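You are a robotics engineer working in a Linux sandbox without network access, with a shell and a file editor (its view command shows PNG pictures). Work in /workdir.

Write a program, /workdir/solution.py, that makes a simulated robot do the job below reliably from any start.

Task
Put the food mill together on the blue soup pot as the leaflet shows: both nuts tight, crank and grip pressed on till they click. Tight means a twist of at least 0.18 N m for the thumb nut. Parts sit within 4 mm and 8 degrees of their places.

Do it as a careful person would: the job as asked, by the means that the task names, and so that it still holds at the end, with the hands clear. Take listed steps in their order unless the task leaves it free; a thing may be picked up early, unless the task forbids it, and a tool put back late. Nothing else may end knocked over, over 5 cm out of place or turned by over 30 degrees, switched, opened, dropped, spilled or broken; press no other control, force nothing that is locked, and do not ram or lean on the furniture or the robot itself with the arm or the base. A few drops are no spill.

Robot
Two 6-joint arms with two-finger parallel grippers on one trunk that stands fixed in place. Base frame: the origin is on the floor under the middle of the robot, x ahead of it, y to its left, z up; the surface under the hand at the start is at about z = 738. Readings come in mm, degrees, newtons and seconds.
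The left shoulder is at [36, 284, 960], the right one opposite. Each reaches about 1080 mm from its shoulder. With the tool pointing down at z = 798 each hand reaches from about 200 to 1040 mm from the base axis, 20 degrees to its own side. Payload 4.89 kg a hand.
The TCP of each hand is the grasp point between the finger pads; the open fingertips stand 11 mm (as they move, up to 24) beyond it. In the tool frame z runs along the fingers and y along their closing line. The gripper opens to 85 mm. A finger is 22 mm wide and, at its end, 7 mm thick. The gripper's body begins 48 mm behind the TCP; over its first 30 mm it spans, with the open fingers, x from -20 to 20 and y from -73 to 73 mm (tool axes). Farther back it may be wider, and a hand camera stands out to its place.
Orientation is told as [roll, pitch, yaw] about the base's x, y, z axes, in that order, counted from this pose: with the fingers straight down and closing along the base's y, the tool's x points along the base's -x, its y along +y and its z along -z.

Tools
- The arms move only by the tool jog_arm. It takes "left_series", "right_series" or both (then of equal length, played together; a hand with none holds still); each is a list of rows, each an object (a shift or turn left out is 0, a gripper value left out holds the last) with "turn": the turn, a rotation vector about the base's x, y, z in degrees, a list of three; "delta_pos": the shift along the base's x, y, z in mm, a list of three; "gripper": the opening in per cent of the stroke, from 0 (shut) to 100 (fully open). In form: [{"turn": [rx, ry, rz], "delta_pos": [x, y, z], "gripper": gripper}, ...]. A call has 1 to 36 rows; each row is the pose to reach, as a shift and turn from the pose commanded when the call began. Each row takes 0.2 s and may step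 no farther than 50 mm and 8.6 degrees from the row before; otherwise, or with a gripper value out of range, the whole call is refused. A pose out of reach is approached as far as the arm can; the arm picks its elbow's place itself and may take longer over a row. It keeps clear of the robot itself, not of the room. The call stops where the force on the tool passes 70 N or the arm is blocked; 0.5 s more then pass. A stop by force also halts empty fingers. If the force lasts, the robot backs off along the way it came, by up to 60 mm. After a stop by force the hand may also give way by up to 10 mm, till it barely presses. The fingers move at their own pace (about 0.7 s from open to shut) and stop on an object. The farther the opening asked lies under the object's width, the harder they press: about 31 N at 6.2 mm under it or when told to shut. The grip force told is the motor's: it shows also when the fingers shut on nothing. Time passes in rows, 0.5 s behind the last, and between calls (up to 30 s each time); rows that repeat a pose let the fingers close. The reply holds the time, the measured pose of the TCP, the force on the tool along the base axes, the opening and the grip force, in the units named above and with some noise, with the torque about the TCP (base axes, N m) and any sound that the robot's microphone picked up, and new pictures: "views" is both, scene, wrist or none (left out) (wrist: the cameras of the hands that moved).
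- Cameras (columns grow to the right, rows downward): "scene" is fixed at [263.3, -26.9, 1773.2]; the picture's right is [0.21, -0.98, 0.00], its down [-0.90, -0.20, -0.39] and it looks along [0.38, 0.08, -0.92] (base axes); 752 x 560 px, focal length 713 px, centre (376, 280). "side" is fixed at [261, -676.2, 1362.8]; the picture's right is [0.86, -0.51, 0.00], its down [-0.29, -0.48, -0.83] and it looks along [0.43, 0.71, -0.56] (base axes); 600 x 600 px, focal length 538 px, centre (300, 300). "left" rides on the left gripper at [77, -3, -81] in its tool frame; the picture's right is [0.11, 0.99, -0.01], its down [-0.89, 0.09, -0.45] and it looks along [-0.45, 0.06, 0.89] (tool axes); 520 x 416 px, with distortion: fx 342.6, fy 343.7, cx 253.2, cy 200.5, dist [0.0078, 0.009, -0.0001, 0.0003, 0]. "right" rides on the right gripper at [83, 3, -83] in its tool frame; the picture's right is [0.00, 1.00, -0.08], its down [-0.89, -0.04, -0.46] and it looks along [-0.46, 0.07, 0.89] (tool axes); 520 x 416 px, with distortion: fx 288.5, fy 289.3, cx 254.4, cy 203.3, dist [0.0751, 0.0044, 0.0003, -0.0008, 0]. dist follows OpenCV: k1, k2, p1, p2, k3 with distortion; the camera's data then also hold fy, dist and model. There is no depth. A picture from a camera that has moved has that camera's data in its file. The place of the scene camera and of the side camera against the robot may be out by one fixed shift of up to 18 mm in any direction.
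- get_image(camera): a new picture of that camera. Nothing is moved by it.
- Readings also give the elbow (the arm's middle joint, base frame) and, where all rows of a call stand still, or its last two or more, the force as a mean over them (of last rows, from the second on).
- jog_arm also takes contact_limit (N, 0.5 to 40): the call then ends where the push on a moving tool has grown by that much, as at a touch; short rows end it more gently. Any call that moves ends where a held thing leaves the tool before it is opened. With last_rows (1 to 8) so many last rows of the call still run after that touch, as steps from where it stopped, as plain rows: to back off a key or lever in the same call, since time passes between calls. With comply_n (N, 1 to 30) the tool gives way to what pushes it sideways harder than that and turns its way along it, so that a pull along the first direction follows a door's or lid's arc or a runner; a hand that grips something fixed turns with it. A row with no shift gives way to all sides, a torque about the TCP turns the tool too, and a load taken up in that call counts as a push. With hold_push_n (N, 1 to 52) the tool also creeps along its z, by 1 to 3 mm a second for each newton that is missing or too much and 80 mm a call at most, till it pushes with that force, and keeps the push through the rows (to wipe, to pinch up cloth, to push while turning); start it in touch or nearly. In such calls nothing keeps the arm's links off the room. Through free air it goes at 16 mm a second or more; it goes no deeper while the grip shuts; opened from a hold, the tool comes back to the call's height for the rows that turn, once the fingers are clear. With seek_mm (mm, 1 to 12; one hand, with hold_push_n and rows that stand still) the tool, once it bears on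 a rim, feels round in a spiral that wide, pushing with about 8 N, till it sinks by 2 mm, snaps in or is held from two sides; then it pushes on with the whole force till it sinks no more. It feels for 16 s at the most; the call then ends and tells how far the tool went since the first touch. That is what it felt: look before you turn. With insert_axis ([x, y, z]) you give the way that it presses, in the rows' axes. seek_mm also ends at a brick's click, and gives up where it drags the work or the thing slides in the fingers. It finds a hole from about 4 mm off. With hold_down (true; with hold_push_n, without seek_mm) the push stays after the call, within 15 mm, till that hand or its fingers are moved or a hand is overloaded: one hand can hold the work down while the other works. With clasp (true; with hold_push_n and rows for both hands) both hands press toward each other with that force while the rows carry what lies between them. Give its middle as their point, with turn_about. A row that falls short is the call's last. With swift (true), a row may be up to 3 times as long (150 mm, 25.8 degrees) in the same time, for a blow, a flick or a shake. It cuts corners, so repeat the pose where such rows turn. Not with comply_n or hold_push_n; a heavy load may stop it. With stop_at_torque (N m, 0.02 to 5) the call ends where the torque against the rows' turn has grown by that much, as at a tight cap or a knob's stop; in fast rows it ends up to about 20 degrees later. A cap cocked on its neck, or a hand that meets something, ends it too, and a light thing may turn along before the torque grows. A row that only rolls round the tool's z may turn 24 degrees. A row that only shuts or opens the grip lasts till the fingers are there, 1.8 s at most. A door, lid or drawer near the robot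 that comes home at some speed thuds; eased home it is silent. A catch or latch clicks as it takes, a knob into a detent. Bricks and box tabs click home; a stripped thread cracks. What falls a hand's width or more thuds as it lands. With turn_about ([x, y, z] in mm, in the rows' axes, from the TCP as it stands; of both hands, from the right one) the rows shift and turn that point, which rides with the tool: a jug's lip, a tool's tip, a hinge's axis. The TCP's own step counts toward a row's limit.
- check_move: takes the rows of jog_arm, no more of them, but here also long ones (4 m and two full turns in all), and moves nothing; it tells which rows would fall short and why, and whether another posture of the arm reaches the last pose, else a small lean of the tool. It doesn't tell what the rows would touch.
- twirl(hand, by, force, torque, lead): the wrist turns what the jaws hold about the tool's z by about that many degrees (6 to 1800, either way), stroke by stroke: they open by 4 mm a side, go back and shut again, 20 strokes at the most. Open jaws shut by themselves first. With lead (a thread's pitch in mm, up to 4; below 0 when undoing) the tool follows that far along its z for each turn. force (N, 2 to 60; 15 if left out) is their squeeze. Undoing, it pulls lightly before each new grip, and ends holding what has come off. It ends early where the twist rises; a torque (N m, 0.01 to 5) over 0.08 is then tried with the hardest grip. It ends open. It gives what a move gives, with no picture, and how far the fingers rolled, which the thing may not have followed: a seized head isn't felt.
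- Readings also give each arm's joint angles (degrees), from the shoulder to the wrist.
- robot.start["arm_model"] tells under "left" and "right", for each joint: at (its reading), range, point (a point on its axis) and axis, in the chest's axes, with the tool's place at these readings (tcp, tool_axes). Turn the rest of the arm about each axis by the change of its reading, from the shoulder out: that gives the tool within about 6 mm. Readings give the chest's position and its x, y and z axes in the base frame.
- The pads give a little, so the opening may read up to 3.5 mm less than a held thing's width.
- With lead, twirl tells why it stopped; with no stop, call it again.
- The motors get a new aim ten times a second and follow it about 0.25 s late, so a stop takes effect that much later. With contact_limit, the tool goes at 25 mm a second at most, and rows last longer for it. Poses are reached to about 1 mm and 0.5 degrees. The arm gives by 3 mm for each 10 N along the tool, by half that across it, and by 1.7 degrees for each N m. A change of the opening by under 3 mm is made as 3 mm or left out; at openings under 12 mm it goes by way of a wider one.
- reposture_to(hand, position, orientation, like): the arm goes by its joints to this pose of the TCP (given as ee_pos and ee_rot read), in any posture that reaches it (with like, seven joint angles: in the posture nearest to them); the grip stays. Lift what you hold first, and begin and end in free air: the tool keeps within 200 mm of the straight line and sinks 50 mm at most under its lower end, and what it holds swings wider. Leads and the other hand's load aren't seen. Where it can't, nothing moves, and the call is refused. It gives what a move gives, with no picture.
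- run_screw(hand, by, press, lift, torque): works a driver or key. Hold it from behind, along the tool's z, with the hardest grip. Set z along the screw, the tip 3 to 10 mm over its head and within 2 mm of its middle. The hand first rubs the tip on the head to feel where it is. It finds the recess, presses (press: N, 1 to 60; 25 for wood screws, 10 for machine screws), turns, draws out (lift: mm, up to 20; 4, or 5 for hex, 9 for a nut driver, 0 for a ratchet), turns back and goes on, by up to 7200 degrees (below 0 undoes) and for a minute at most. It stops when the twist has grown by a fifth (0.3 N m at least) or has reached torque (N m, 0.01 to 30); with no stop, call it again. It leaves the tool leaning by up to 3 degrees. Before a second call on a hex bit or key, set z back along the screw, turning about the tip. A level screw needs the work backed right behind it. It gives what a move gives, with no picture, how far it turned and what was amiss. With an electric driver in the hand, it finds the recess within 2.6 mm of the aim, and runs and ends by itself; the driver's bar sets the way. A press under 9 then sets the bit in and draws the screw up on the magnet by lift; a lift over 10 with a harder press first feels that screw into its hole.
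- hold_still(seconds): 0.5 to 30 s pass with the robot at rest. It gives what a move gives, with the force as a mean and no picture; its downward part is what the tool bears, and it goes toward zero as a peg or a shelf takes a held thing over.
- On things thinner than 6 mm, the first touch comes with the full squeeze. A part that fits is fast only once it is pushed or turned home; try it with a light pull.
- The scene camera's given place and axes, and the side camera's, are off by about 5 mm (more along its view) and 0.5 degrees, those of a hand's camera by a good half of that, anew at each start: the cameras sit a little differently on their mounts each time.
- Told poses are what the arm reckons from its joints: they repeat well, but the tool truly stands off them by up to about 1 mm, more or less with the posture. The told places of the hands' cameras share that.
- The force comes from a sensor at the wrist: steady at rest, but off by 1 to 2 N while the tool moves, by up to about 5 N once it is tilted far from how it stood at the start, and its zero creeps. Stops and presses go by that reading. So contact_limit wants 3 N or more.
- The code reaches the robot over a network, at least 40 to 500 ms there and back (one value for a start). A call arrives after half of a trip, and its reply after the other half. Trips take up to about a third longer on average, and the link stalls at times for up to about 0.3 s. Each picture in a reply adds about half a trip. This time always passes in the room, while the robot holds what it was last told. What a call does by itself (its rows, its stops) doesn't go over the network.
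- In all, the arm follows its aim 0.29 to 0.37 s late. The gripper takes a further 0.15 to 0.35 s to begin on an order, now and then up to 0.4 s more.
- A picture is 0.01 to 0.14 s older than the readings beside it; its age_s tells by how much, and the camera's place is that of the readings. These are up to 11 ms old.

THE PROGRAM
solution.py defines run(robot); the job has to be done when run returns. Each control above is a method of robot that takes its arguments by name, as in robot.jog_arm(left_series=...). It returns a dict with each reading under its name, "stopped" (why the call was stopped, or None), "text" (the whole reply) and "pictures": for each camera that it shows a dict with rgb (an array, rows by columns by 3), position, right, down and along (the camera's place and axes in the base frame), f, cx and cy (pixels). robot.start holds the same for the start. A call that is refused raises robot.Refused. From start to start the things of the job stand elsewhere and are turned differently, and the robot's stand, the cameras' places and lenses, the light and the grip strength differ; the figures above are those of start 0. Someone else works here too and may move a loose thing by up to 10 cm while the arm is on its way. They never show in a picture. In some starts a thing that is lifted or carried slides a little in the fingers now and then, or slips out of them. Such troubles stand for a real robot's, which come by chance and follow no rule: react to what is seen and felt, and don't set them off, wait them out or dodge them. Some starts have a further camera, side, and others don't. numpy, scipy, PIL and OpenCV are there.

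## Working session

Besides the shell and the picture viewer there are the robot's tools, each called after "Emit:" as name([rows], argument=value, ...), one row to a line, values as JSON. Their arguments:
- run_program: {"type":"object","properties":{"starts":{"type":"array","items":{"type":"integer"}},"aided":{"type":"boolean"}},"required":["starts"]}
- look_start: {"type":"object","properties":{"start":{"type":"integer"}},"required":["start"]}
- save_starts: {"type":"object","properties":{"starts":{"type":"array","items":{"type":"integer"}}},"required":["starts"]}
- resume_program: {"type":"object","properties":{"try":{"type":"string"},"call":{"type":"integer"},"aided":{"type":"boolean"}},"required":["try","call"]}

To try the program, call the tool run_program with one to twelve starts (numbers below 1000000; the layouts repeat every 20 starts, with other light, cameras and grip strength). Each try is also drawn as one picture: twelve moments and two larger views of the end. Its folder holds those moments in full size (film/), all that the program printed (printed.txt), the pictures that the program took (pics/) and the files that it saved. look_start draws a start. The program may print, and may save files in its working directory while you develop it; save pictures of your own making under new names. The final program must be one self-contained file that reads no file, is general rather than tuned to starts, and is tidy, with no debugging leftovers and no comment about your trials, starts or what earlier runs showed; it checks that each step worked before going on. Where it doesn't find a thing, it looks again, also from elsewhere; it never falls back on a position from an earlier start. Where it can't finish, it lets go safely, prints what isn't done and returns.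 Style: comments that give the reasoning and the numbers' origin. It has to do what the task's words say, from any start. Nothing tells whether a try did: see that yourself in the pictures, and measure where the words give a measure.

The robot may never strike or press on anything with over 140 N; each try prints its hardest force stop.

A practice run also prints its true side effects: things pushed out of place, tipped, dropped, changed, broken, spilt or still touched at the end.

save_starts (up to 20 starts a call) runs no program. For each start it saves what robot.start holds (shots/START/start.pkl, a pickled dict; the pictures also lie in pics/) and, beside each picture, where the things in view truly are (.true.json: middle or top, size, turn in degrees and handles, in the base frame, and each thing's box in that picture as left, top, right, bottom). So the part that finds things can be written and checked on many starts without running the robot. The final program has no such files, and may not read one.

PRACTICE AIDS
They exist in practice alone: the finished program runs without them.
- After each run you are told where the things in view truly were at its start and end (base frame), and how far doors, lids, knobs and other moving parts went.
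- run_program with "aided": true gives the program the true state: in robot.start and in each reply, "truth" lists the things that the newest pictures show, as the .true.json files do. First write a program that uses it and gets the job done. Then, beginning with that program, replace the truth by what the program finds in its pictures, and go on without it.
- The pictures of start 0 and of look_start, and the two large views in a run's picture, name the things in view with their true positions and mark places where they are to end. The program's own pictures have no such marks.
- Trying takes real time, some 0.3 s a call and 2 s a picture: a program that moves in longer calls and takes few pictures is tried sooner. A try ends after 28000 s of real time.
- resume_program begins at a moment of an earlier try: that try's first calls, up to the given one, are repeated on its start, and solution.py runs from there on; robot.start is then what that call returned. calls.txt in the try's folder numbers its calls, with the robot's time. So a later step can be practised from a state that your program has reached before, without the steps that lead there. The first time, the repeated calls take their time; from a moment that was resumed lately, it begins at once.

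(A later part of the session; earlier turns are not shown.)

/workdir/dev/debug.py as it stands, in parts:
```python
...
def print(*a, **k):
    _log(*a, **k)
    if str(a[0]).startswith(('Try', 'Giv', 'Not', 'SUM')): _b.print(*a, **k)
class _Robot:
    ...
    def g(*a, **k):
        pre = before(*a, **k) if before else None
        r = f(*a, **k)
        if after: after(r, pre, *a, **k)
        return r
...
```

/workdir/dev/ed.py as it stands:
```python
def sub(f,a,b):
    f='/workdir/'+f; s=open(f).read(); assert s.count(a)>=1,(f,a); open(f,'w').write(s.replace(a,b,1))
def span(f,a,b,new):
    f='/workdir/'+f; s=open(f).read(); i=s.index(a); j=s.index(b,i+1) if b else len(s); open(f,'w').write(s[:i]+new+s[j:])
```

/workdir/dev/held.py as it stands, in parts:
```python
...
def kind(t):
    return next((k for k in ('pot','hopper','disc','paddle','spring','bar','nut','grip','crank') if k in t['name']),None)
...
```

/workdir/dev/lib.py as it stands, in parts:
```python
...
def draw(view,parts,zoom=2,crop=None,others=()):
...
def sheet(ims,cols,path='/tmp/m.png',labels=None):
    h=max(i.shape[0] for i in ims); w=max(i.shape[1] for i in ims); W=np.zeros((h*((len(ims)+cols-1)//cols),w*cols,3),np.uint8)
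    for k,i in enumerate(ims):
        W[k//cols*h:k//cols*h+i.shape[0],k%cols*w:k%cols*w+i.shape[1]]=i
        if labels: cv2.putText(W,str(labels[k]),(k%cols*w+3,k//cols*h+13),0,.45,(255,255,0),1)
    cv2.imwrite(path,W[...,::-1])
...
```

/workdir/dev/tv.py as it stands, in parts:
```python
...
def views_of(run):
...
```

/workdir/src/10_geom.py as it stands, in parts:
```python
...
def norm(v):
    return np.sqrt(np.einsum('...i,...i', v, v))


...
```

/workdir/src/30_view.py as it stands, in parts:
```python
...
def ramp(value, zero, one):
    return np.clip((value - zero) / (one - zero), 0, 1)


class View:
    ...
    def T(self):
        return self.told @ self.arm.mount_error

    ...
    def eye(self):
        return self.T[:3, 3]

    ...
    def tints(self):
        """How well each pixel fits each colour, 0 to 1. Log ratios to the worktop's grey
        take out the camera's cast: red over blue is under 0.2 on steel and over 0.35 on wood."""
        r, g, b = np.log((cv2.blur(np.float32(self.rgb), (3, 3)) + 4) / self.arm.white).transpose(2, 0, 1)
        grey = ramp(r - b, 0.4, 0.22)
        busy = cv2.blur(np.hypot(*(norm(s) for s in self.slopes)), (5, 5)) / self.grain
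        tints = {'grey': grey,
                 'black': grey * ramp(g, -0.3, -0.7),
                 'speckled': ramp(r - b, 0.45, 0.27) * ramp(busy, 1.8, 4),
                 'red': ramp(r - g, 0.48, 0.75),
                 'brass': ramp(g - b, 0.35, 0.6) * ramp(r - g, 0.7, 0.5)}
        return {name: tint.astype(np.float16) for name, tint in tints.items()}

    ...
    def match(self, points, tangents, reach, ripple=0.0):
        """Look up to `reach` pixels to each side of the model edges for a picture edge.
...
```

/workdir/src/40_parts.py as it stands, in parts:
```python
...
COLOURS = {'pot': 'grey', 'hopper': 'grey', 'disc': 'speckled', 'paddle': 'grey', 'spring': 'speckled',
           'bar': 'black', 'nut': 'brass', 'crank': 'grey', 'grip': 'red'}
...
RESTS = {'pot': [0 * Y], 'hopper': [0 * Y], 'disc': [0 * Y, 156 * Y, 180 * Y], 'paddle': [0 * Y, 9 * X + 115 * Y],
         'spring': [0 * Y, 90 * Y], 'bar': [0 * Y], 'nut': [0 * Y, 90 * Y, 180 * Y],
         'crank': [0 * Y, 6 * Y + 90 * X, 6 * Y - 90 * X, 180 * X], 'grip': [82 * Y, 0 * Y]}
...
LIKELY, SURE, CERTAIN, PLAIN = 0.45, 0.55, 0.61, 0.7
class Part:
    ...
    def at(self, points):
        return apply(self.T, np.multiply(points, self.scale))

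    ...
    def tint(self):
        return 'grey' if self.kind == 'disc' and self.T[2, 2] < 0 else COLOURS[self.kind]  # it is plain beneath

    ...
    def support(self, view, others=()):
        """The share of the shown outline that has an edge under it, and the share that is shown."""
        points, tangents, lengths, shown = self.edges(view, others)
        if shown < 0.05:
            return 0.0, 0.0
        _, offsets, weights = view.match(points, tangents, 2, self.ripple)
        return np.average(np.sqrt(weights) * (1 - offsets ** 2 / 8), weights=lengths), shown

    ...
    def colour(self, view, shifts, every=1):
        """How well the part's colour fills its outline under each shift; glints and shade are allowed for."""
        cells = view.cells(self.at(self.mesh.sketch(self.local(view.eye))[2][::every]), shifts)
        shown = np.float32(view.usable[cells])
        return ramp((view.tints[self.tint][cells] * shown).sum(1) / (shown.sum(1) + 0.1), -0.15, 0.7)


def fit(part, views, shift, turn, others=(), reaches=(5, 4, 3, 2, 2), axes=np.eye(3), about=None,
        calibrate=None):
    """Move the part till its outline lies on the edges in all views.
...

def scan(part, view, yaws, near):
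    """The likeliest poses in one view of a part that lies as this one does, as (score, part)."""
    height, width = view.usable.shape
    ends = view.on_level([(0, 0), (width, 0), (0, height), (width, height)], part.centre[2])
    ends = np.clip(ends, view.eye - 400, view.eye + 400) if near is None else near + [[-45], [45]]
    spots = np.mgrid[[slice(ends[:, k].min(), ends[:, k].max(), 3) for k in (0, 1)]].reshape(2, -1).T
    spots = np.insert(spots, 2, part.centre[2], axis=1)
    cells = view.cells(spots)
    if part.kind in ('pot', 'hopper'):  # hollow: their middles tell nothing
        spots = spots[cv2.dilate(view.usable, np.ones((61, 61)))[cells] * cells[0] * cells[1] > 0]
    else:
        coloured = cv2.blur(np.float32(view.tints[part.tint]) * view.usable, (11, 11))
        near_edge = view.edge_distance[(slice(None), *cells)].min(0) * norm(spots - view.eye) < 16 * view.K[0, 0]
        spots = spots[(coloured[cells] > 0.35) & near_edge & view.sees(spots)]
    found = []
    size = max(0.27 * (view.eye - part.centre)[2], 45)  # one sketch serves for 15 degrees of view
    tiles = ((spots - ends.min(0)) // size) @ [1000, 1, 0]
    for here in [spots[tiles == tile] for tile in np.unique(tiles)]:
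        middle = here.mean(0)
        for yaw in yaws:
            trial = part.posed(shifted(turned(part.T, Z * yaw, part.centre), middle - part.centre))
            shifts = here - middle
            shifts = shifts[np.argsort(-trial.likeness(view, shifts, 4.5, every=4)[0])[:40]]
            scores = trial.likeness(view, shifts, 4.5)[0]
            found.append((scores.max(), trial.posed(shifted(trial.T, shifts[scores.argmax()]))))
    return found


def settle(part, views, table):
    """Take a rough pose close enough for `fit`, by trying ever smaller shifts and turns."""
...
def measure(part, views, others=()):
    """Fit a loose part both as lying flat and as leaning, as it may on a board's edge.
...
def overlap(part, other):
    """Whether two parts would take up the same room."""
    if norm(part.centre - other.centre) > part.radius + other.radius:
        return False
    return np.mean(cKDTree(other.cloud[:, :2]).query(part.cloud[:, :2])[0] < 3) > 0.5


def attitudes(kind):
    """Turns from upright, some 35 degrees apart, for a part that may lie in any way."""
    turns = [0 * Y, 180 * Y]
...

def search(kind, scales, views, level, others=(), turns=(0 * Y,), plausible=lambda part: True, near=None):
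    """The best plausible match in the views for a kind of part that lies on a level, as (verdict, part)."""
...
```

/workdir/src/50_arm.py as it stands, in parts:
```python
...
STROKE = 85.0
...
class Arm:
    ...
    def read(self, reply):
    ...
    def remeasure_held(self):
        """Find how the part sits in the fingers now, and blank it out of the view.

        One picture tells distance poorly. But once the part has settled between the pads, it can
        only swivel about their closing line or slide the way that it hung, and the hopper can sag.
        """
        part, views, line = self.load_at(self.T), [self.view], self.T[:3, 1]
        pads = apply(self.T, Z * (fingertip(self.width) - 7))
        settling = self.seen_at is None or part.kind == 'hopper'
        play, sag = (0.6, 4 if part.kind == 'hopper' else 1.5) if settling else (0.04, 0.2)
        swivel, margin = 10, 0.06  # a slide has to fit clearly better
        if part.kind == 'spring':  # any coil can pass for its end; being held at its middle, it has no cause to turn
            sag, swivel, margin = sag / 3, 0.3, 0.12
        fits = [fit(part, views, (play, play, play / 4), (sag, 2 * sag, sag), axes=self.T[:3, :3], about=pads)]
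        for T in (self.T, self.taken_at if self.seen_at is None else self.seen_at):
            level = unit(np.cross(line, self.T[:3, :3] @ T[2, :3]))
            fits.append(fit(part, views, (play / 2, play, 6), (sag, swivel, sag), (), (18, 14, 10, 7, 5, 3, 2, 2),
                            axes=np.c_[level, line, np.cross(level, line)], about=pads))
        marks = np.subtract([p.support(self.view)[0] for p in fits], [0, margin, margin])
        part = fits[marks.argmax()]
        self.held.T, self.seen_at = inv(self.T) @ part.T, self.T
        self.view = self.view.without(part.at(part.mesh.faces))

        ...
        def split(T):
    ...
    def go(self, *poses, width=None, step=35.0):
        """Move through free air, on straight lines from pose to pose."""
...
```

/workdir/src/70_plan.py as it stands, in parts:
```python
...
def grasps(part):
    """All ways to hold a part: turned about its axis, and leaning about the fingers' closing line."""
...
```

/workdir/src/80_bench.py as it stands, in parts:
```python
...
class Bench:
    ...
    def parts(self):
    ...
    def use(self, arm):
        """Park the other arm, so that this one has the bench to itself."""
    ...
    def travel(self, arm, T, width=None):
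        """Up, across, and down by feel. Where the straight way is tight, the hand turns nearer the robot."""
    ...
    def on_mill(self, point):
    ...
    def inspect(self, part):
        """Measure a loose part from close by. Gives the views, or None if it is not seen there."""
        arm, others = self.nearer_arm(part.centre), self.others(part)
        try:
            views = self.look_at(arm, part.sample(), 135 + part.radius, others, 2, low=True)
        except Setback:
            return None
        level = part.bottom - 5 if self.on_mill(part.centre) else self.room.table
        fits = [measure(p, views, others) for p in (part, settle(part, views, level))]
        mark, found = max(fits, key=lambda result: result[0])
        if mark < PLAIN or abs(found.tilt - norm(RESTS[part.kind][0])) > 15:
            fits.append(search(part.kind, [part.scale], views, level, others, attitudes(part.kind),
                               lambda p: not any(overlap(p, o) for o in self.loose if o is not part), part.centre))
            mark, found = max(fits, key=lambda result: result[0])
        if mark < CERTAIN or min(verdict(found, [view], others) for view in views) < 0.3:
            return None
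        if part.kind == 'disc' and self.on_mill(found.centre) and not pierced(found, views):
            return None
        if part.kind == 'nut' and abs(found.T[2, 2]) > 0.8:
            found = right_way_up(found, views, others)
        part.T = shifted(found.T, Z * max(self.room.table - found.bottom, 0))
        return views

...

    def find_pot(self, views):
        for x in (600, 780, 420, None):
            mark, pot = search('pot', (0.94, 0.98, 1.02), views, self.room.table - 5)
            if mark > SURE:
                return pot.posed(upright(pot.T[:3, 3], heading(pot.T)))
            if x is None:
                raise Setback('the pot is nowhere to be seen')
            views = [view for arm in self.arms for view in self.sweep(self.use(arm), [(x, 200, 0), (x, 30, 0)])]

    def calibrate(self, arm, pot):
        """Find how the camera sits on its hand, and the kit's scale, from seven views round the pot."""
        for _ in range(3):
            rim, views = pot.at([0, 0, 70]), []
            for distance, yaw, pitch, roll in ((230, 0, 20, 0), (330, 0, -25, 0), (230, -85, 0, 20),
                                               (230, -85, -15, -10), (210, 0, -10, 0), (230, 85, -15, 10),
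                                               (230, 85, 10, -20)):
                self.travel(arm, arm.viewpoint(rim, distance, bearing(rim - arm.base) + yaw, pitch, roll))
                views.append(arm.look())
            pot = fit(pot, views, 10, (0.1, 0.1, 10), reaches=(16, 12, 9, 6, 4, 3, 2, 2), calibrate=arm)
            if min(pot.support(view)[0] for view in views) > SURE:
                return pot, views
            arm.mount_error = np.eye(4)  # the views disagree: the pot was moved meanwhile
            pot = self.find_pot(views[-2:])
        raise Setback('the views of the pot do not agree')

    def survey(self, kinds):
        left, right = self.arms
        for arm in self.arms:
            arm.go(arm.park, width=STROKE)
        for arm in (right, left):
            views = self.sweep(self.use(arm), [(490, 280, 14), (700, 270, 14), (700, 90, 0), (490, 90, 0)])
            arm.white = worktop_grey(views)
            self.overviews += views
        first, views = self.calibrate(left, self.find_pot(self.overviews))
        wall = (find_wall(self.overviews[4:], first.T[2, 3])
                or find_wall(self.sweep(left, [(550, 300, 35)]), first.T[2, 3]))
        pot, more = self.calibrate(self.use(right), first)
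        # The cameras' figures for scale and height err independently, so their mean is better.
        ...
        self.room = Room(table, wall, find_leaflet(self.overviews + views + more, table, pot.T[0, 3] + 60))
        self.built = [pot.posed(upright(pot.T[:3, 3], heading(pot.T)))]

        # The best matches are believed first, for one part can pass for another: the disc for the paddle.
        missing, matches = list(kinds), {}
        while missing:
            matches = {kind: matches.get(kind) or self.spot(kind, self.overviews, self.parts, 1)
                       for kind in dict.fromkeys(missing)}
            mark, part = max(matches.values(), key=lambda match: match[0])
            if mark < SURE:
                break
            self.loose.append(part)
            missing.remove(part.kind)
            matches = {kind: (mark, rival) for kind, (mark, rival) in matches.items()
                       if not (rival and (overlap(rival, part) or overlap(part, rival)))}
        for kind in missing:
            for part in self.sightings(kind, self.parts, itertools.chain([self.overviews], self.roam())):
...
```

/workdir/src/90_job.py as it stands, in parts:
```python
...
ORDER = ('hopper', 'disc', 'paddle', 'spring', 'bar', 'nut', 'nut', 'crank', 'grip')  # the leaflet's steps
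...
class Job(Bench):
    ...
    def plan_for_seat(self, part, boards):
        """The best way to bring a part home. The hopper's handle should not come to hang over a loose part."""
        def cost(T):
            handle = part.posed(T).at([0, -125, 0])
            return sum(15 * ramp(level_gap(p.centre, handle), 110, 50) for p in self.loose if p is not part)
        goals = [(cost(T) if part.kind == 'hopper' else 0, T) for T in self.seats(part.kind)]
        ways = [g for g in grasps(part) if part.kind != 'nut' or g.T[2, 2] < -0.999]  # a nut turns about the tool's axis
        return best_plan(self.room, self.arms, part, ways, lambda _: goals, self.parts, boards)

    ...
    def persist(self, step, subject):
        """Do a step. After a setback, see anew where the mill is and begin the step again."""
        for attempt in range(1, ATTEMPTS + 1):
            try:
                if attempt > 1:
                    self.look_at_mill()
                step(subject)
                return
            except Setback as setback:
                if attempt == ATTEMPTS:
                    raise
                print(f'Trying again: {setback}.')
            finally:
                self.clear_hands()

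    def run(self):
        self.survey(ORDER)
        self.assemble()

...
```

```bash
cd /workdir && cat > /tmp/e.py <<'EOF'
exec(open('/workdir/dev/ed.py').read())
sub('src/50_arm.py',"""        if part.kind == 'spring':  # any coil can pass for its end; being held at its middle, it has no cause to turn
""","""        if part.kind in ('spring', 'grip'):  # held at their middles they don't turn, though their outlines may feign it
""")
EOF
python3 /tmp/e.py; python3 build.py; sed -n 1575p solution.py; cat dev/t_insp.py; ls dev; cat dev/chaos.py; cat /tmp/cfg.py
```

```text
long [1574]
1964 lines
        return best_plan(self.room, self.arms, part, ways, lambda _: goals, self.parts, boards)
"""python3 dev/t_insp.py kinds... [-v]: Bench.inspect replayed on the collected pairs"""
import sys
args=sys.argv[1:]
exec(open('/workdir/dev/lib.py').read()); np.set_printoptions(precision=0)
def cases(kinds):
    for f in sorted(glob.glob('/workdir/dev/set_*.pkl')):
        for c in pickle.load(open(f,'rb')):
            if c['kind'] not in kinds and c['name'] not in kinds: continue
            st=c['views'][1]['state']; job=Job.__new__(Job); job.built=[Part(*p) for p in st['built']]; job.loose=[Part(*p) for p in st['loose']]
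            job.room=Room(st['room'][0],None,None); job.room.walls,job.room.points=st['room'][1:]; job.room.leaflet=cKDTree(job.room.points); V=[]
            for v in c['views']:
                a=st['arms'][v['side']=='right']; im=cv2.imdecode(v['png'],-1)
                V.append(View(im[...,:3].copy(),im[...,3].copy(),v['K'],v['told'],type('A',(),a)))
            job.nearer_arm=lambda p:None; job.look_at=lambda *a,V=V,**k:V
            yield c,job,job.loose[c['j']],V
if __name__=='__main__':
    CERTAIN0=CERTAIN; CERTAIN=0; R={}; t0=time.time(); ims=[]
    for c,job,p,V in cases(args):
        ok=job.inspect(p); m=verdict(p,V,job.others(p)) if ok else 0; t=c['truth']
        if not t: R.setdefault((p.kind,'false'),[]).append('%.2f'%m+(' '+c['name'])*int(m>CERTAIN0-.04)); continue
        e=p.centre-t['centre']; dt=abs(p.tilt-t['tilt']); dt=min(dt,abs(180-p.tilt-t['tilt'])) if p.kind in('spring','bar') else dt
        usual=abs(t['tilt']-norm(RESTS[p.kind][0]))<15 or t['tilt']<15
        bad=m<CERTAIN0+.04 or dt>5 or (norm(e)>4 and p.kind not in('hopper','grip'))
        R.setdefault((p.kind,'usual' if usual else 'odd'),[]).append('%.2f'%m+(' (%s %s t%.0f/%.0f)'%(c['name'],np.int32(e.round()),p.tilt,t['tilt']) if bad else ''))
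        if bad or c['name'] in args: ims+=[(draw(v,[p],2,int(min(90+5*p.radius,260))),c['name']) for v in V]
    for k in sorted(R): print(*k,len(R[k]),':',*[x for i,x in enumerate(sorted(R[k],reverse=k[1]=='false')) if i<4 or len(x)>4])
    if ims: sheet([i for i,_ in ims[:24]],6,'/tmp/v.png',[n for _,n in ims])
    print('%.0f s'%(time.time()-t0))
arm0.py
base0.py
chaos.py
collect.py
crops.py
debug.py
ed.py
fitshape.py
fitshape0.py
gripset.py
held.py
insp.py
lib.py
mesh0.py
mkset.py
resume.py
room.py
score.py
set_015.pkl
set_017.pkl
shapes0.py
t_close.py
t_insp.py
t_plan.py
t_relay.py
t_room.py
t_search.py
tv.py

# practice only: let each part go once on its way, to see the recovery work
_ins = Job.insert; _seen = set()
def _chaos(job, arm, goal):
    rng = _S.setdefault('rng', np.random.default_rng(int(job.room.table * 1000) + _SEED))
    if job.done not in _seen and arm.held.kind in _KINDS:
        _seen.add(job.done)
        A = job.above(arm, arm.aim); way = (job.ring.centre - A[:3, 3]) * [1, 1, 0]
        far = min(rng.uniform(0, 160), norm(way) - 130)
        B = turned(shifted(A, unit(way) * far), rng.normal(0, 10, 3) * (arm.held.kind not in ('hopper',)), A[:3, 3])
        arm.go(A, B)
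        _log('CHAOS', arm.held.kind, '#%d' % _S['calls'], B[:3, 3])
        v = unit(way) * rng.uniform(0, 22); held, arm.held = arm.held, None
        arm.jog([arm.drawn_in(shifted(arm.aim, v * k)) for k in (1, 2, 3)], arm.width + 14)
        arm.held = held; arm.fingers(0)
    return _ins(job, arm, goal)
Job.insert = _chaos
_SEED = 1; _KINDS = 'disc paddle spring bar nut crank grip'.split()
```

```bash
cd /workdir && cat > /tmp/e.py <<'EOF'
exec(open('/workdir/dev/ed.py').read())
sub('src/90_job.py',"""        ways = [g for g in grasps(part) if part.kind != 'nut' or g.T[2, 2] < -0.999]  # a nut turns about the tool's axis
""","""        # A nut is to turn about the tool's axis, so it has to be held square.
        ways = [g for g in grasps(part) if part.kind != 'nut' or g.T[2, 2] < -0.999]
""")
EOF
python3 /tmp/e.py; timeout 500 python3 dev/t_insp.py grip; echo '_SEED = 2; _KINDS = "disc paddle spring bar nut crank grip".split()' > /tmp/cfg.py; cat dev/debug.py /tmp/cfg.py dev/chaos.py > /tmp/hooks.py; python3 build.py /tmp/hooks.py
```

```text
grip odd 3 : 0.71 0.76 0.82
grip usual 8 : 0.86 0.86 0.88 0.89
10 s
2057 lines
```

Emit:
run_program(starts=[140,143,148,150], aided=true)

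```text
start 140: the program ran to its end; ended at 2141 s after 791 calls; force stops 0; side effects: none; picture: runs/024_start140/film.png
truly, at the start (base frame, mm): blue soup pot middle [696.0, 70.0, 773.0], turned -76.0 degrees; mill hopper middle [782.0, 299.0, 784.0], turned -59.0 degrees; sieve disc middle [761.0, -155.0, 758.0], turned 48.0 degrees; mill paddle middle [817.0, -295.0, 788.0], turned -127.0 degrees; mill spring middle [604.0, 324.0, 761.0], turned 63.0 degrees; bridge bar middle [648.0, -174.0, 753.0], turned 99.0 degrees; thumb nut middle [681.0, -345.0, 747.0], turned 98.0 degrees; thumb nut middle [726.0, -263.0, 755.0], turned -77.0 degrees; mill crank middle [549.0, -176.0, 760.0], turned 7.0 degrees; red crank grip middle [662.0, 420.0, 761.0], turned 169.0 degrees; cherry board middle [688.0, -208.0, 743.0], turned -94.0 degrees; beech board middle [737.0, 300.0, 743.0], turned -103.0 degrees
truly, at the end (base frame, mm): blue soup pot middle [696.0, 70.0, 773.0], turned -75.0 degrees; mill hopper middle [668.0, 65.0, 817.0], turned -82.0 degrees; sieve disc middle [699.0, 70.0, 793.0], turned 7.0 degrees; mill paddle middle [699.0, 70.0, 826.0], turned -84.0 degrees; mill spring middle [700.0, 70.0, 823.0], turned 6.0 degrees; bridge bar middle [698.0, 70.0, 841.0], turned -83.0 degrees; thumb nut middle [686.0, 154.0, 852.0], turned -7.0 degrees; thumb nut middle [709.0, -15.0, 852.0], turned -65.0 degrees; mill crank middle [702.0, 45.0, 866.0], turned -83.0 degrees; red crank grip middle [834.0, 616.0, 750.0], turned -59.0 degrees
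Trying again: the hopper has slipped out of the fingers.
Trying again: the disc has slipped out of the fingers.
Trying again: the paddle has slipped out of the fingers.
Trying again: the spring has slipped out of the fingers.
Trying again: the bar has slipped out of the fingers.
Trying again: the nut has slipped out of the fingers.
Trying again: the nut has slipped out of the fingers.
Trying again: the crank has slipped out of the fingers.
Trying again: the grip has slipped out of the fingers.
Trying again: no hand can get at the grip.
Trying again: no hand can get at the grip.
Trying again: no hand can get at the grip.
Trying again: no hand can get at the grip.
Giving up: no hand can get at the grip. Not done: grip, setting the mill true on the pot.
SUM done 8 calls 791 pics 207 cpu 155

start 143: the program ran to its end; ended at 514 s after 194 calls; force stops 0; side effects: none; picture: runs/024_start143/film.png
truly, at the start (base frame, mm): blue soup pot middle [791.0, 25.0, 779.0], turned -106.0 degrees; mill hopper middle [837.0, 359.0, 789.0], turned 163.0 degrees; sieve disc middle [834.0, -174.0, 762.0], turned 15.0 degrees; mill paddle middle [896.0, -372.0, 789.0], turned -117.0 degrees; mill spring middle [652.0, 374.0, 765.0], turned 70.0 degrees; bridge bar middle [718.0, -241.0, 757.0], turned -80.0 degrees; thumb nut middle [657.0, -379.0, 750.0], turned 79.0 degrees; thumb nut middle [672.0, -337.0, 760.0], turned -153.0 degrees; mill crank middle [631.0, -187.0, 764.0], turned -60.0 degrees; red crank grip middle [630.0, 239.0, 765.0], turned -152.0 degrees; cherry board middle [748.0, -220.0, 748.0], turned -88.0 degrees; beech board middle [772.0, 303.0, 748.0], turned -102.0 degrees
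truly, at the end (base frame, mm): blue soup pot middle [791.0, 25.0, 779.0], turned -106.0 degrees; mill hopper middle [820.0, 20.0, 824.0], turned 76.0 degrees; sieve disc middle [812.0, -239.0, 762.0], turned 15.0 degrees; mill paddle middle [896.0, -372.0, 789.0], turned -117.0 degrees; mill spring middle [652.0, 374.0, 765.0], turned 70.0 degrees; bridge bar middle [718.0, -241.0, 757.0], turned -80.0 degrees; thumb nut middle [657.0, -379.0, 750.0], turned 79.0 degrees; thumb nut middle [672.0, -337.0, 760.0], turned -153.0 degrees; mill crank middle [631.0, -187.0, 764.0], turned -60.0 degrees; red crank grip middle [630.0, 239.0, 765.0], turned -152.0 degrees
Trying again: the disc has been moved.
Trying again: the disc has been moved.
Trying again: the disc has been moved.
Trying again: the disc has been moved.
Trying again: the disc has been moved.
Giving up: the disc has been moved. Not done: disc, paddle, spring, bar, nut, nut, crank, grip, setting the mill true on the pot.
SUM done 1 calls 194 pics 61 cpu 95

start 148: the program ran to its end; ended at 1998 s after 769 calls; force stops 0; side effects: none; picture: runs/024_start148/film.png
truly, at the start (base frame, mm): blue soup pot middle [724.0, -82.0, 769.0], turned -105.0 degrees; mill hopper middle [786.0, 194.0, 780.0], turned -66.0 degrees; sieve disc middle [807.0, -286.0, 753.0], turned -150.0 degrees; mill paddle middle [808.0, -464.0, 783.0], turned -136.0 degrees; mill spring middle [587.0, 178.0, 756.0], turned 64.0 degrees; bridge bar middle [670.0, -343.0, 747.0], turned -28.0 degrees; thumb nut middle [624.0, -403.0, 750.0], turned 42.0 degrees; thumb nut middle [558.0, -420.0, 750.0], turned 40.0 degrees; mill crank middle [703.0, -482.0, 745.0], turned -12.0 degrees; red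 crank grip middle [621.0, 211.0, 755.0], turned 100.0 degrees; beech board middle [746.0, 211.0, 738.0], turned -107.0 degrees; cherry board middle [706.0, -327.0, 738.0], turned -99.0 degrees
truly, at the end (base frame, mm): blue soup pot middle [724.0, -81.0, 769.0], turned -105.0 degrees; mill hopper middle [694.0, -75.0, 814.0], turned -105.0 degrees; sieve disc middle [724.0, -82.0, 790.0], turned -133.0 degrees; mill paddle middle [724.0, -81.0, 823.0], turned -101.0 degrees; mill spring middle [723.0, -81.0, 820.0], turned -1.0 degrees; bridge bar middle [723.0, -82.0, 838.0], turned -105.0 degrees; thumb nut middle [701.0, -166.0, 850.0], turned -59.0 degrees; thumb nut middle [746.0, 2.0, 850.0], turned -52.0 degrees; mill crank middle [718.0, -106.0, 864.0], turned -104.0 degrees; red crank grip middle [711.0, -133.0, 880.0], turned 14.0 degrees
Trying again: the disc has slipped out of the fingers.
Trying again: the paddle has slipped out of the fingers.
Trying again: the spring has slipped out of the fingers.
Trying again: the bar has slipped out of the fingers.
Trying again: the nut has slipped out of the fingers.
Trying again: the nut has slipped out of the fingers.
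Trying again: the fingers met something on their way to the crank.
Trying again: the crank has slipped out of the fingers.
Trying again: the grip has slipped out of the fingers.
SUM done 9 calls 769 pics 192 cpu 115

start 150: the program ran to its end; ended at 80 s after 31 calls; force stops 0; side effects: none; picture: runs/024_start150/film.png
truly, at the start (base frame, mm): blue soup pot middle [790.0, -70.0, 783.0], turned -162.0 degrees; mill hopper middle [735.0, 175.0, 795.0], turned -54.0 degrees; sieve disc middle [769.0, -220.0, 768.0], turned -146.0 degrees; mill paddle middle [809.0, -360.0, 799.0], turned 93.0 degrees; mill spring middle [619.0, 167.0, 771.0], turned -65.0 degrees; bridge bar middle [668.0, -352.0, 762.0], turned -90.0 degrees; thumb nut middle [742.0, -487.0, 754.0], turned 30.0 degrees; thumb nut middle [539.0, -474.0, 754.0], turned 180.0 degrees; mill crank middle [580.0, -262.0, 770.0], turned 105.0 degrees; red crank grip middle [626.0, 117.0, 770.0], turned -123.0 degrees; beech board middle [743.0, 184.0, 752.0], turned -82.0 degrees; cherry board middle [702.0, -299.0, 752.0], turned -85.0 degrees
truly, at the end (base frame, mm): blue soup pot middle [790.0, -70.0, 783.0], turned -162.0 degrees; mill hopper middle [735.0, 175.0, 795.0], turned -54.0 degrees; sieve disc middle [769.0, -220.0, 768.0], turned -146.0 degrees; mill paddle middle [809.0, -360.0, 799.0], turned 93.0 degrees; mill spring middle [619.0, 167.0, 771.0], turned -65.0 degrees; bridge bar middle [668.0, -352.0, 762.0], turned -90.0 degrees; thumb nut middle [742.0, -487.0, 754.0], turned 30.0 degrees; thumb nut middle [539.0, -474.0, 754.0], turned 180.0 degrees; mill crank middle [580.0, -262.0, 770.0], turned 105.0 degrees; red crank grip middle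 [626.0, 117.0, 770.0], turned -123.0 degrees
Giving up: the left arm fell short. Not done: hopper, disc, paddle, spring, bar, nut, nut, crank, grip, setting the mill true on the pot.
SUM done 0 calls 31 pics 12 cpu 20
```

```bash
cd /workdir && cat runs/024_start150/log.txt | cut -c1-200; tail -12 runs/024_start150/calls.txt | cut -c1-260; echo; head -16 runs/024_start143/log.txt | cut -c1-150; awk '/PLACE.*disc/{c++} c>=1&&c<=2' runs/024_start143/log.txt | cut -c1-170 | head -50
```

```text
    search pot 8 0.54 pot[790.7 -70.3 735.7] y18.5 t0.1
    search pot 4 0.60 pot[792.6 -72.5 740. ] y-163.3 t0.5
CALIBRATE #28 t=0 cpu=20 left pot[792.6 -72.5 740. ] y-163.3 t0.0
Giving up: the left arm fell short. Not done: hopper, disc, paddle, spring, bar, nut, nut, crank, grip, setting the mill true on the pot.
SUM done 0 calls 31 pics 12 cpu 20
20 47.3 s jog_arm
21 47.7 s get_image
22 49.9 s jog_arm
23 50.3 s get_image
24 54.6 s jog_arm
25 57.8 s jog_arm
26 58.3 s get_image
27 60.6 s jog_arm
28 61.0 s get_image
29 72.0 s jog_arm
30 75.6 s jog_arm
31 79.7 s jog_arm

    search pot 8 0.76 pot[790.6  26.2 740.2] y74.3 t0.3
CALIBRATE #19 t=0 cpu=7 left pot[790.6  26.2 740.2] y74.3 t0.0
    calib pot[790.9  24.6 743. ] y74.5 t0.1 s 0.9447 [-0.1 -0.9 -9.2] 0.85
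CALIBRATE #34 t=66 cpu=8 right pot[790.9  24.6 743. ] y74.5 t0.1
    calib pot[790.7  25.4 743.8] y74.6 t0.1 s 0.9394 [-0.7  0.1 -2.8] 0.83
    search hopper 8 0.81 hopper[827.2 329.4 752.1] y162.8 t0.0
    search disc 8 0.87 disc[ 833.4 -173.3  753.2] y-128.5 t0.1
    search paddle 8 0.69 paddle[ 897.6 -366.5  746. ] y-112.9 t7.3
    search spring 8 0.82 spring[651.6 374.1 751.9] y0.7 t0.0
    search bar 8 0.86 bar[ 718.3 -240.7  751.7] y99.5 t0.2
    search nut 8 0.86 nut[ 672.  -336.6  750.9] y-119.6 t0.0
    search crank 8 0.78 crank[ 618.2 -164.4  751.5] y-60.2 t0.0
    search grip 8 0.86 grip[615.2 251.6 762.2] y-82.9 t82.0
    search nut 8 0.83 nut[ 656.5 -379.2  742. ] y7.9 t0.0
PLACE #48 t=0 cpu=37 hopper
DRAW_NEARER #48 t=0 cpu=37
PLACE #81 t=0 cpu=41 disc
LOCATE #81 t=0 cpu=41 disc[ 833.4 -173.3  753.2] y-128.5 t0.1
    refit #84 hopper [790.4  27.9] 75.9 d [-0.6  1.1] 0.0 0.81/0.55
      #86 jog_arm {'contact_limit': 7} ->   pos [853.2, -194.0, 841.4] F [0.2, 0.1, 0.7] w 85.1 
      #89 jog_arm {'contact_limit': 7} ->   pos [841.5, -211.0, 837.6] F [0.0, 1.3, 0.2] w 85.1 
    search disc 2 0.93 disc[ 812.1 -238.3  755.2] y-60.3 t179.9
    inspect disc[ 812.1 -238.3  762.8] y-60.3 t179.9 0.47
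    plan None
RELAY #90 t=0 cpu=45 disc[ 812.1 -238.3  762.8] y-60.3 t179.9
    plan None
    plan None
    plan right cost 533 lean 160
TAKE #90 t=0 cpu=50 right disc[ 812.1 -238.3  762.8] y-60.3 t179.9
      #92 jog_arm {'contact_limit': 7} ->   pos [790.6, -276.2, 817.3] F [-0.1, 1.3, 0.1] w 55.1 
    follow #93 disc True d [-0.9 -0.2 -5.8] [-0.  0.  0.] 0.87/0.94
Trying again: the disc has been moved.
CLEAR_HANDS #93 t=0 cpu=50
      #95 jog_arm {'contact_limit': 10} ->   pos [787.7, -281.8, 836.2] F [0.3, 1.6, -1.0] w 63.1 
LOOK_AT_MILL #97 t=237 cpu=50
    refit #100 hopper [790.9  26.6] 76.0 d [ 0.6 -1.3] 0.1 0.81/0.98
PLACE #100 t=0 cpu=51 disc
LOCATE #100 t=0 cpu=51 disc[ 811.2 -238.5  757. ] y-60.3 t179.9
    refit #103 hopper [789.5  27.3] 76.1 d [-1.5  0.7] 0.2 0.83/0.16
      #105 jog_arm {'contact_limit': 7} ->   pos [839.4, -241.3, 840.0] F [-0.1, 0.7, 0.3] w 85.1 
      #108 jog_arm {'contact_limit': 7} ->   pos [819.5, -219.4, 841.9] F [0.4, 0.1, 0.5] w 85.1 
    search disc 2 0.92 disc[ 811.8 -238.3  755.5] y52.8 t179.8
    inspect disc[ 811.8 -238.3  762.8] y52.8 t179.8 0.39
    plan None
RELAY #109 t=0 cpu=55 disc[ 811.8 -238.3  762.8] y52.8 t179.8
    plan None
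    plan None
    plan right cost 536 lean 160
TAKE #109 t=0 cpu=60 right disc[ 811.8 -238.3  762.8] y52.8 t179.8
      #111 jog_arm {'contact_limit': 7} ->   pos [790.4, -200.7, 817.9] F [-0.1, 0.4, -0.1] w 55.1 
    follow #112 disc True d [-0.3  0.4 -6.5] [-0. -0.  0.] 0.87/0.96
Trying again: the disc has been moved.
CLEAR_HANDS #112 t=0 cpu=60
      #114 jog_arm {'contact_limit': 10} ->   pos [787.0, -195.8, 836.1] F [-0.3, 0.0, -0.6] w 63.1 
LOOK_AT_MILL #116 t=292 cpu=60
    refit #119 hopper [791.2  26.7] 76.0 d [0.3 0.1] -0.0 0.81/0.98
```

```bash
cd /workdir && cat > /tmp/p.py <<'EOF'
import sys; sys.argv=['x']
__name__='x'
exec(open('/workdir/dev/tv.py').read())
V=views_of('024_start150')
m,p=search('pot',(0.94,0.98,1.02),V[:8],733); print(m,p.T[:3,3],p.scale)
for v in V: print(v.call,v.arm.side,v.arm.white,'%.2f/%.2f'%p.support(v),'%.2f'%p.colour(v,np.zeros((1,3)))[0])
q=fit(p,V[:4],10,(.1,.1,10),reaches=(9,6,4,3,2,2)); print(q.T[:3,3],[round(q.support(v)[0],2) for v in V])
sheet([draw(v,[p],1) for v in (V[2],V[3],V[5],V[6],V[9],V[11])],3)
EOF
python3 /tmp/p.py; grep -h "search pot 8" runs/02[124]*/log.txt runs/01[45]*/log.txt | awk '{printf $4" "}'
```

```text
0.5413566971022943 [790.7 -70.3 735.7] 0.98
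4 right [146. 148. 132.] 0.00/0.00 0.18
6 right [146. 148. 132.] 0.42/0.06 0.18
8 right [146. 148. 132.] 0.89/1.00 1.00
10 right [146. 148. 132.] 0.39/0.38 1.00
13 left [140. 137. 127.] 0.00/0.00 0.18
15 left [140. 137. 127.] 0.00/0.00 0.18
17 left [140. 137. 127.] 0.21/0.73 1.00
19 left [140. 137. 127.] 0.13/0.11 1.00
21 left [140. 137. 127.] 0.14/0.18 1.00
23 left [140. 137. 127.] 0.32/0.62 1.00
26 right [146. 148. 132.] 0.58/0.59 1.00
28 right [146. 148. 132.] 0.54/0.74 1.00
[790.8 -70.3 735.5] [0.0, np.float64(0.43), np.float64(0.89), np.float64(0.39), 0.0, 0.0, np.float64(0.22), np.float64(0.11), np.float64(0.14), np.float64(0.32), np.float64(0.58), np.float64(0.54)]
0.62 0.63 0.81 0.69 0.76 0.71 0.73 0.71 0.66 0.65 0.70 0.63 0.80 0.78 0.84 0.64 0.68 0.76 0.79 0.75 0.71 0.76 0.75 0.54 0.79 0.76 0.65 0.65 0.77 0.75 0.68 0.73 0.70 0.81 0.73 0.71 0.76 0.65 0.66 0.77 0.71 0.78 0.71 0.73 
```

View /tmp/m.png

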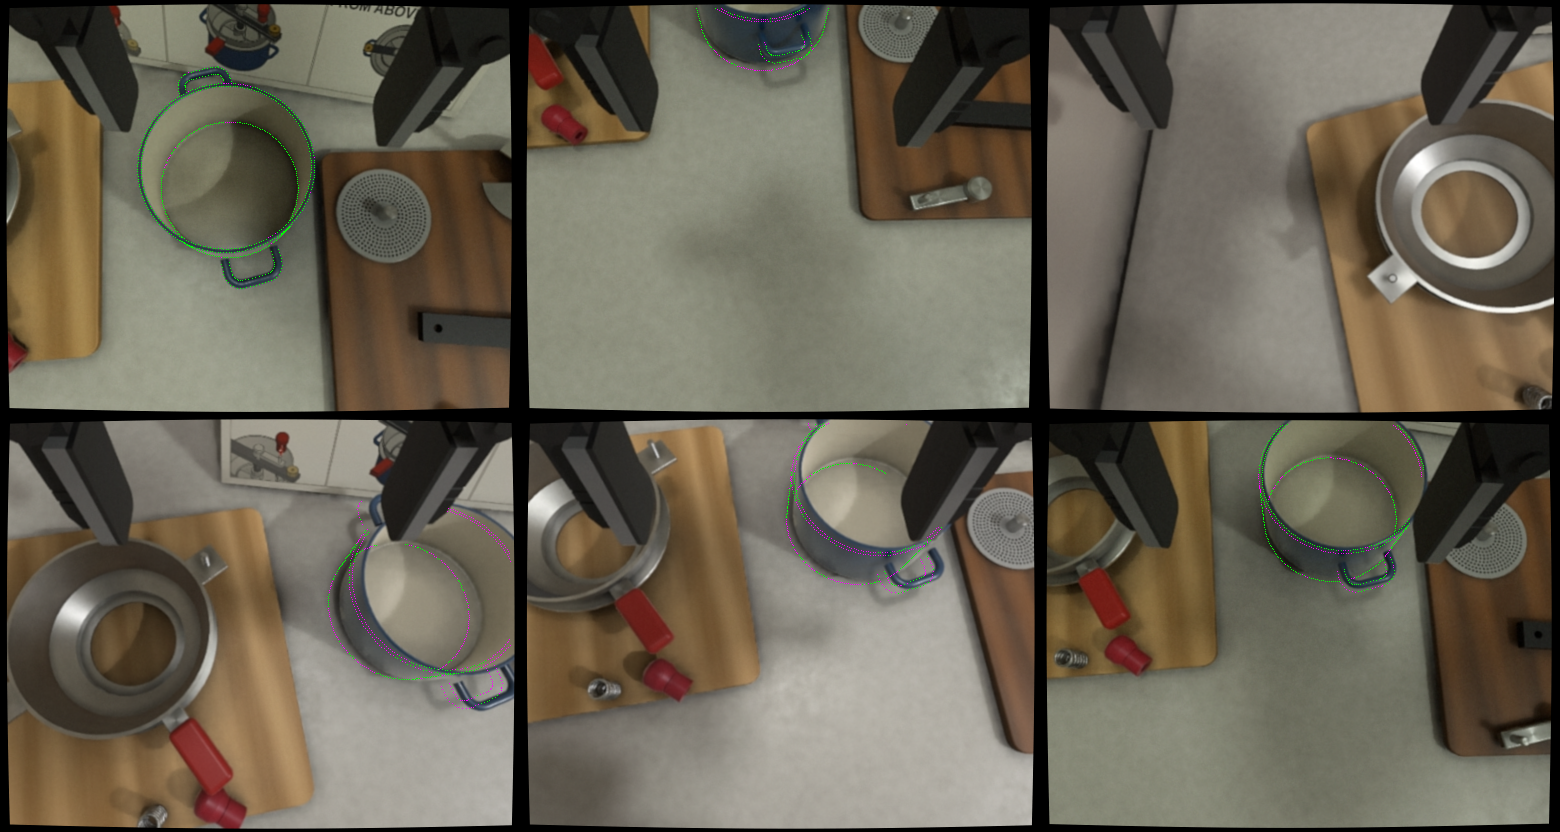

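```bash
cd /workdir && cat src/60_room.py; cat > /tmp/p.py <<'EOF'
import sys; runs=sys.argv[1:]
__name__='x'
exec(open('/workdir/dev/tv.py').read())
for r in runs:
    r=r.split('/')[1]; V=views_of(r)[:8]; t=[t for v in V for t in v.truth if kind(t)=='pot'][0]; o=[]
    for v in V: v.arm.mount_error=np.eye(4)
    for W in (V[:4],V[4:]):
        m,p=search('pot',(0.94,0.98,1.02),W,733); o.append('%.2f e%.0f'%(m,norm(p.centre-t['centre']) if p else -1))
    print(r[9:],*o,end=' | ',flush=True)
EOF
(python3 /tmp/p.py runs/021* runs/024* > /tmp/a.txt &  python3 /tmp/p.py runs/022* > /tmp/b.txt; wait); cat /tmp/a.txt /tmp/b.txt
```

```text
# --------------------------------------------------------------------------
# The room: what the arms must keep clear of
# --------------------------------------------------------------------------

BOARD = 11.0  # the chopping boards are 10 to 11 thick


def find_wall(views, table):
    """The wall on the left as (point, normal), or None. A dark gap runs between it and the worktop."""
    best, wall = 0.25, None
    for yaw in np.arange(-12, 12.1, 0.5):
        axes = rot(Z * yaw)
        grid = np.mgrid[-350:350:20, 430:800:2, :1].T[0] @ axes.T + [650, 0, table]
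        depth, count = 0, 0
        for view in views:
            here, *sides = (view.cells(grid + side * axes[:, 1]) for side in (0, -14, 14))
            plain = np.prod([view.usable[c] * (view.tints['grey'][c] > 0.1) for c in sides], axis=0)
            beside = np.min([view.rgb[c][..., 1] for c in sides], axis=0)
            depth += (plain * ramp(beside / (view.rgb[here][..., 1] + 1.0), 1.05, 1.4)).sum(1)
            count += plain.sum(1)
        scores = depth / (count + 15)
        if scores.max() > best:
            best, wall = scores.max(), (grid[scores.argmax()].mean(0), -axes[:, 1])
    return wall


def print_in_space(views):
    """Points of print and other fine pattern, each found in two views and placed where their rays cross."""
    sift = cv2.SIFT_create()
    seen = [(v, *sift.detectAndCompute(v.rgb[..., 1].copy(), v.usable)) for v in views]
    seen = sorted((s for s in seen if len(s[1]) > 1), key=lambda s: -len(s[1]))[:10]
    points = []
    for (a, spots_a, looks_a), (b, spots_b, looks_b) in itertools.combinations(seen, 2):
        for m, rival in cv2.BFMatcher().knnMatch(looks_a, looks_b, k=2):
            if m.distance < 0.8 * rival.distance:
                u, v = unit(a.rays(spots_a[m.queryIdx].pt)), unit(b.rays(spots_b[m.trainIdx].pt))
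                s, t = np.linalg.lstsq(np.c_[u, -v], b.eye - a.eye, rcond=None)[0]
                if angle_between(u, v) > 8 and s > 100 and norm(a.eye + s * u - b.eye - t * v) < 2.5:
                    points.append(a.eye + s * u)
    return np.reshape(points, (-1, 3))


def find_leaflet(views, table, beyond):
    """The leaflet that leans behind the pot, as a grid of points by height and width; None if not found."""
    points = print_in_space(views)
    points = points[(points[:, 2] > table + 15) & (points[:, 0] > beyond)]
    if len(points) < 12:
        return None
    best = np.zeros(len(points), bool)
    for a, b, c in np.random.default_rng(0).choice(points, (500, 3)):
        normal = unit(np.cross(b - a, c - a))
        on = abs((points - a) @ normal) < 4
        if abs(normal[0]) > 0.6 and on.sum() > best.sum():
            best = on
    if best.sum() < 12:
        return None
    middle = points[best].mean(0)
    normal = np.linalg.svd(points[best] - middle, full_matrices=False)[2][2]
    across = unit(np.cross(Z, normal))
    up = np.cross(normal, across)
    low, high = np.percentile((points[best] - middle) @ across, [0.5, 99.5])
    unseen = max(385 - (high - low), 35)  # its print is 350 wide with 35 of margin; it stands 270 high
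    heights, widths = np.arange(0, 271, 10), np.arange(low - unseen, high + unseen, 10)
    return middle + ((table + heights - middle[2]) / up[2])[:, None, None] * up + widths[:, None] * across


def board_points(views, centre, table, parts, half=90):
    """Points on the tops of the boards around a place, wherever most views that show it show wood."""
    points = np.mgrid[-half:half:3, -half:half:3, :1].reshape(3, -1).T + [*centre[:2], table + BOARD]
    votes = np.zeros(len(points))
    for view in views:
        shown = view.sees(points)
        for part in parts:
            shown[shown] = ~part.hides(view.eye, points[shown])
        votes += shown * (0.4 - view.tints['grey'][view.cells(points)])
    return points[votes > 0]


class Room:
    """The worktop, the walls and the leaflet."""

    ROOMY = 25.0  # more clearance than this is not told apart

    def __init__(self, table, wall, leaflet):
        self.table = table
        self.walls = [] if wall is None else [wall]
        self.points = NO_POINTS
        if leaflet is not None:
            self.points = leaflet.reshape(-1, 3)
            forward = unit((leaflet[0, 0] - leaflet[-1, 0]) * [1, 1, 0])
            self.walls.append((leaflet[-1, 0], forward))  # the back wall is somewhere behind its top
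        self.leaflet = cKDTree(self.points)

    def obstacles(self, parts):
        return np.concatenate([self.points] + [part.cloud for part in parts])

    def from_walls(self, points):
        return min([((points - point) @ normal).min() for point, normal in self.walls], default=np.inf)

    def behind(self, point):
        """Whether a point is beyond a wall or under the leaflet, where its pictures feign parts."""
        return self.from_walls(point[None]) < 0 or level_gap(self.points, point).min(initial=np.inf) < 12

    def from_hand(self, T, width, points):
        """The least distance of the points from the hand; all but the fingers' ends get 5 mm more room."""
        boxes, points = hand_boxes(width), apply(inv(T), points)
        near = (points > boxes.min((0, 1)) - self.ROOMY) & (points < boxes.max((0, 1)) + self.ROOMY)
        points = points[near.all(1)]
        outside = norm(np.maximum(np.maximum(boxes[:, :1] - points, points - boxes[:, 1:]), 0))
        return (outside - 5 * (boxes[:, 1:, 0] > 11)).min(initial=self.ROOMY)

    def clearance(self, arm, T, width, points):
        """The least distance of hand and wrist from the points and the walls; 0 on the worktop."""
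        hand, joints = apply(T, corners(hand_boxes(width))), arm.posture(T)[2]
        if hand[:6, :, 2].min() < self.table + 0.3:
            return 0.0
        around_joints = min(norm(points[::5] - joints[:, None]).min(initial=np.inf), self.from_walls(joints),
                            joints[:, 2].min() - self.table - BOARD)
        return min(self.from_hand(T, width, points), self.from_walls(hand) - 15, around_joints - JOINT_RADIUS,
                   hand[6:, :, 2].min() - self.table - BOARD)
105 0.68 e9 0.61 e3 | 107 0.77 e1 0.82 e8 | 113 0.85 e5 0.68 e6 | 114 0.70 e5 0.73 e6 | 115 0.79 e2 0.84 e3 | 116 0.83 e4 0.85 e3 | 117 0.84 e9 0.79 e8 | 118 0.84 e3 0.74 e2 | 140 0.77 e1 0.76 e8 | 143 0.79 e3 0.81 e8 | 148 0.83 e5 0.77 e4 | 150 0.70 e10 0.69 e8 | 120 0.78 e7 0.79 e5 | 121 0.80 e3 0.80 e8 | 122 0.70 e5 0.76 e8 | 123 0.78 e3 0.78 e6 | 124 0.80 e5 0.84 e4 | 126 0.77 e2 0.82 e4 | 128 0.84 e5 0.79 e3 | 129 0.80 e3 0.74 e8 | 130 0.73 e8 0.67 e9 | 131 0.66 e4 0.79 e3 | 132 0.78 e4 0.84 e6 | 139 0.74 e6 0.78 e4 | 
```

```bash
cd /workdir && cat > /tmp/e.py <<'EOF'
exec(open('/workdir/dev/ed.py').read())
f='src/80_bench.py'
sub(f,'''    def find_pot(self, views):
        for x in (600, 780, 420, None):
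            mark, pot = search('pot', (0.94, 0.98, 1.02), views, self.room.table - 5)
''','''    def find_pot(self, views):
        """Each camera searches by itself: till they are calibrated, the two disagree by up to 10 mm."""
        for x in (600, 780, 420, None):
            mark, pot = best_match(search('pot', (0.94, 0.98, 1.02), [v for v in views if v.arm is arm],
                                          self.room.table - 5) for arm in self.arms)
''')
sub(f,'''            rim, views = pot.at([0, 0, 70]), []
''','''            self.use(arm)
            rim, views = pot.at([0, 0, 70]), []
''')
sub(f,'''        left, right = self.arms
        for arm in self.arms:
            arm.go(arm.park, width=STROKE)
''','''        """Find the pot, the worktop, the wall, the leaflet and all the parts."""
        left, right = self.arms
        for arm in self.arms:
            self.travel(arm, arm.park, STROKE)
            arm.mount_error = np.eye(4)
        self.built, self.loose, self.overviews = [], [], []
''')
s=open('/workdir/'+f).read()
s=s.replace("max(fits, key=lambda result: result[0])","best_match(fits)").replace("max(matches.values(), key=lambda match: match[0])","best_match(matches.values())")
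open('/workdir/'+f,'w').write(s)
span(f,"        level = part.bottom - 5 if","        if mark < CERTAIN or","""        level = part.bottom - 5 if self.on_mill(part.centre) else self.room.table

        def plausible(p):
            return p.bottom > self.room.table - 5 and not any(overlap(p, o) for o in self.loose if o is not part)
        mark, found = best_match(measure(p, views, others) for p in (part, settle(part, views, level)))
        if mark < PLAIN or abs(found.tilt - norm(RESTS[part.kind][0])) > 15:
            anyhow = search(part.kind, [part.scale], views, level, others, attitudes(part.kind), plausible, part.centre)
            mark, found = best_match([(mark, found), anyhow])
""")
f='src/40_parts.py'
sub(f,'''def scan(part''','''def best_match(matches):
    return max(matches, key=lambda match: match[0])


def scan(part''')
sub(f,"""        return 'grey' if self.kind == 'disc' and self.T[2, 2] < 0 else COLOURS[self.kind]  # it is plain beneath""",
"""        return 'plain' if self.kind == 'disc' and self.T[2, 2] < 0 else COLOURS[self.kind]  # its holes show only on top""")
sub('src/30_view.py',"""                 'speckled':""","""                 'plain': grey * ramp(busy, 6, 3),
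                 'speckled':""")
f='src/90_job.py'
sub(f,"                if attempt > 1:\n","                if attempt > 1 and self.built:\n")
sub(f,"        self.survey(ORDER)\n","        self.persist(self.survey, ORDER)\n")
EOF
python3 /tmp/e.py; python3 build.py; cat dev/mkset.py; python3 dev/mkset.py 024; python3 dev/mkset.py 022; python3 dev/t_insp.py disc
```

```text
1977 lines
"""python3 dev/mkset.py PREFIX... : collect the view pairs of all inspections, and the wide views, into dev/set_PREFIX.pkl"""
import sys,re
args=sys.argv[1:]; __name__='x'
exec(open('/workdir/dev/lib.py').read())
for pre in args:
    out=[]
    for f in sorted(glob.glob('/workdir/runs/%s*/views.pkl'%pre)):
        d=pickle.load(open(f,'rb'))['views']; last=0; n={}
        for l in open(f.replace('views.pkl','log.txt')):
            m=re.search(r'#(\d+)',l)
            if m: last=int(m.group(1))
            if l.startswith('    inspect'):
                k=l.split()[1].split('[')[0]; i=next((i for i,v in enumerate(d) if v['call']>=last),None)
                if i is None or d[i]['call']-d[i-1]['call']>4: continue
                o=np.array(l.split('[')[1].split(']')[0].split(),float); st=d[i]['state']
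                j=min((j for j,p in enumerate(st['loose']) if p[0]==k),key=lambda j:norm(st['loose'][j][1][:3,3]-o),default=None)
                if j is None or len(d[i-1]['state']['loose'])!=len(st['loose']) or norm(d[i-1]['state']['loose'][j][1]-st['loose'][j][1]).max()>1e-6: continue
                c=Part(*st['loose'][j]).centre
                t=min([t for t in d[i]['truth']+d[i-1]['truth'] if kind(t)==k],key=lambda t:norm(t['centre']-c),default=None)
                if t and norm(t['centre']-c)>45: t=None
                key=(k,tuple(np.int32(t['centre'])//4) if t else None); n[key]=n.get(key,0)+1
                if n[key]<=(3 if t else 14): out.append(dict(name='%s:%d'%(f.split('/')[-2].replace('_start','/'),d[i]['call']),kind=k,j=j,truth=t,views=[dict(v,truth=None) for v in d[i-1:i+1]]))
    pickle.dump(out,open('/workdir/dev/set_%s.pkl'%pre,'wb')); print(pre,len(out))
024 48
022 111
disc false 1 : 0.45
disc odd 3 : 0.75 0.77 0.79
disc usual 36 : 0.49 (024/140:133 [0 2 1] t11/10) 0.77 0.78 0.81
35 s
```

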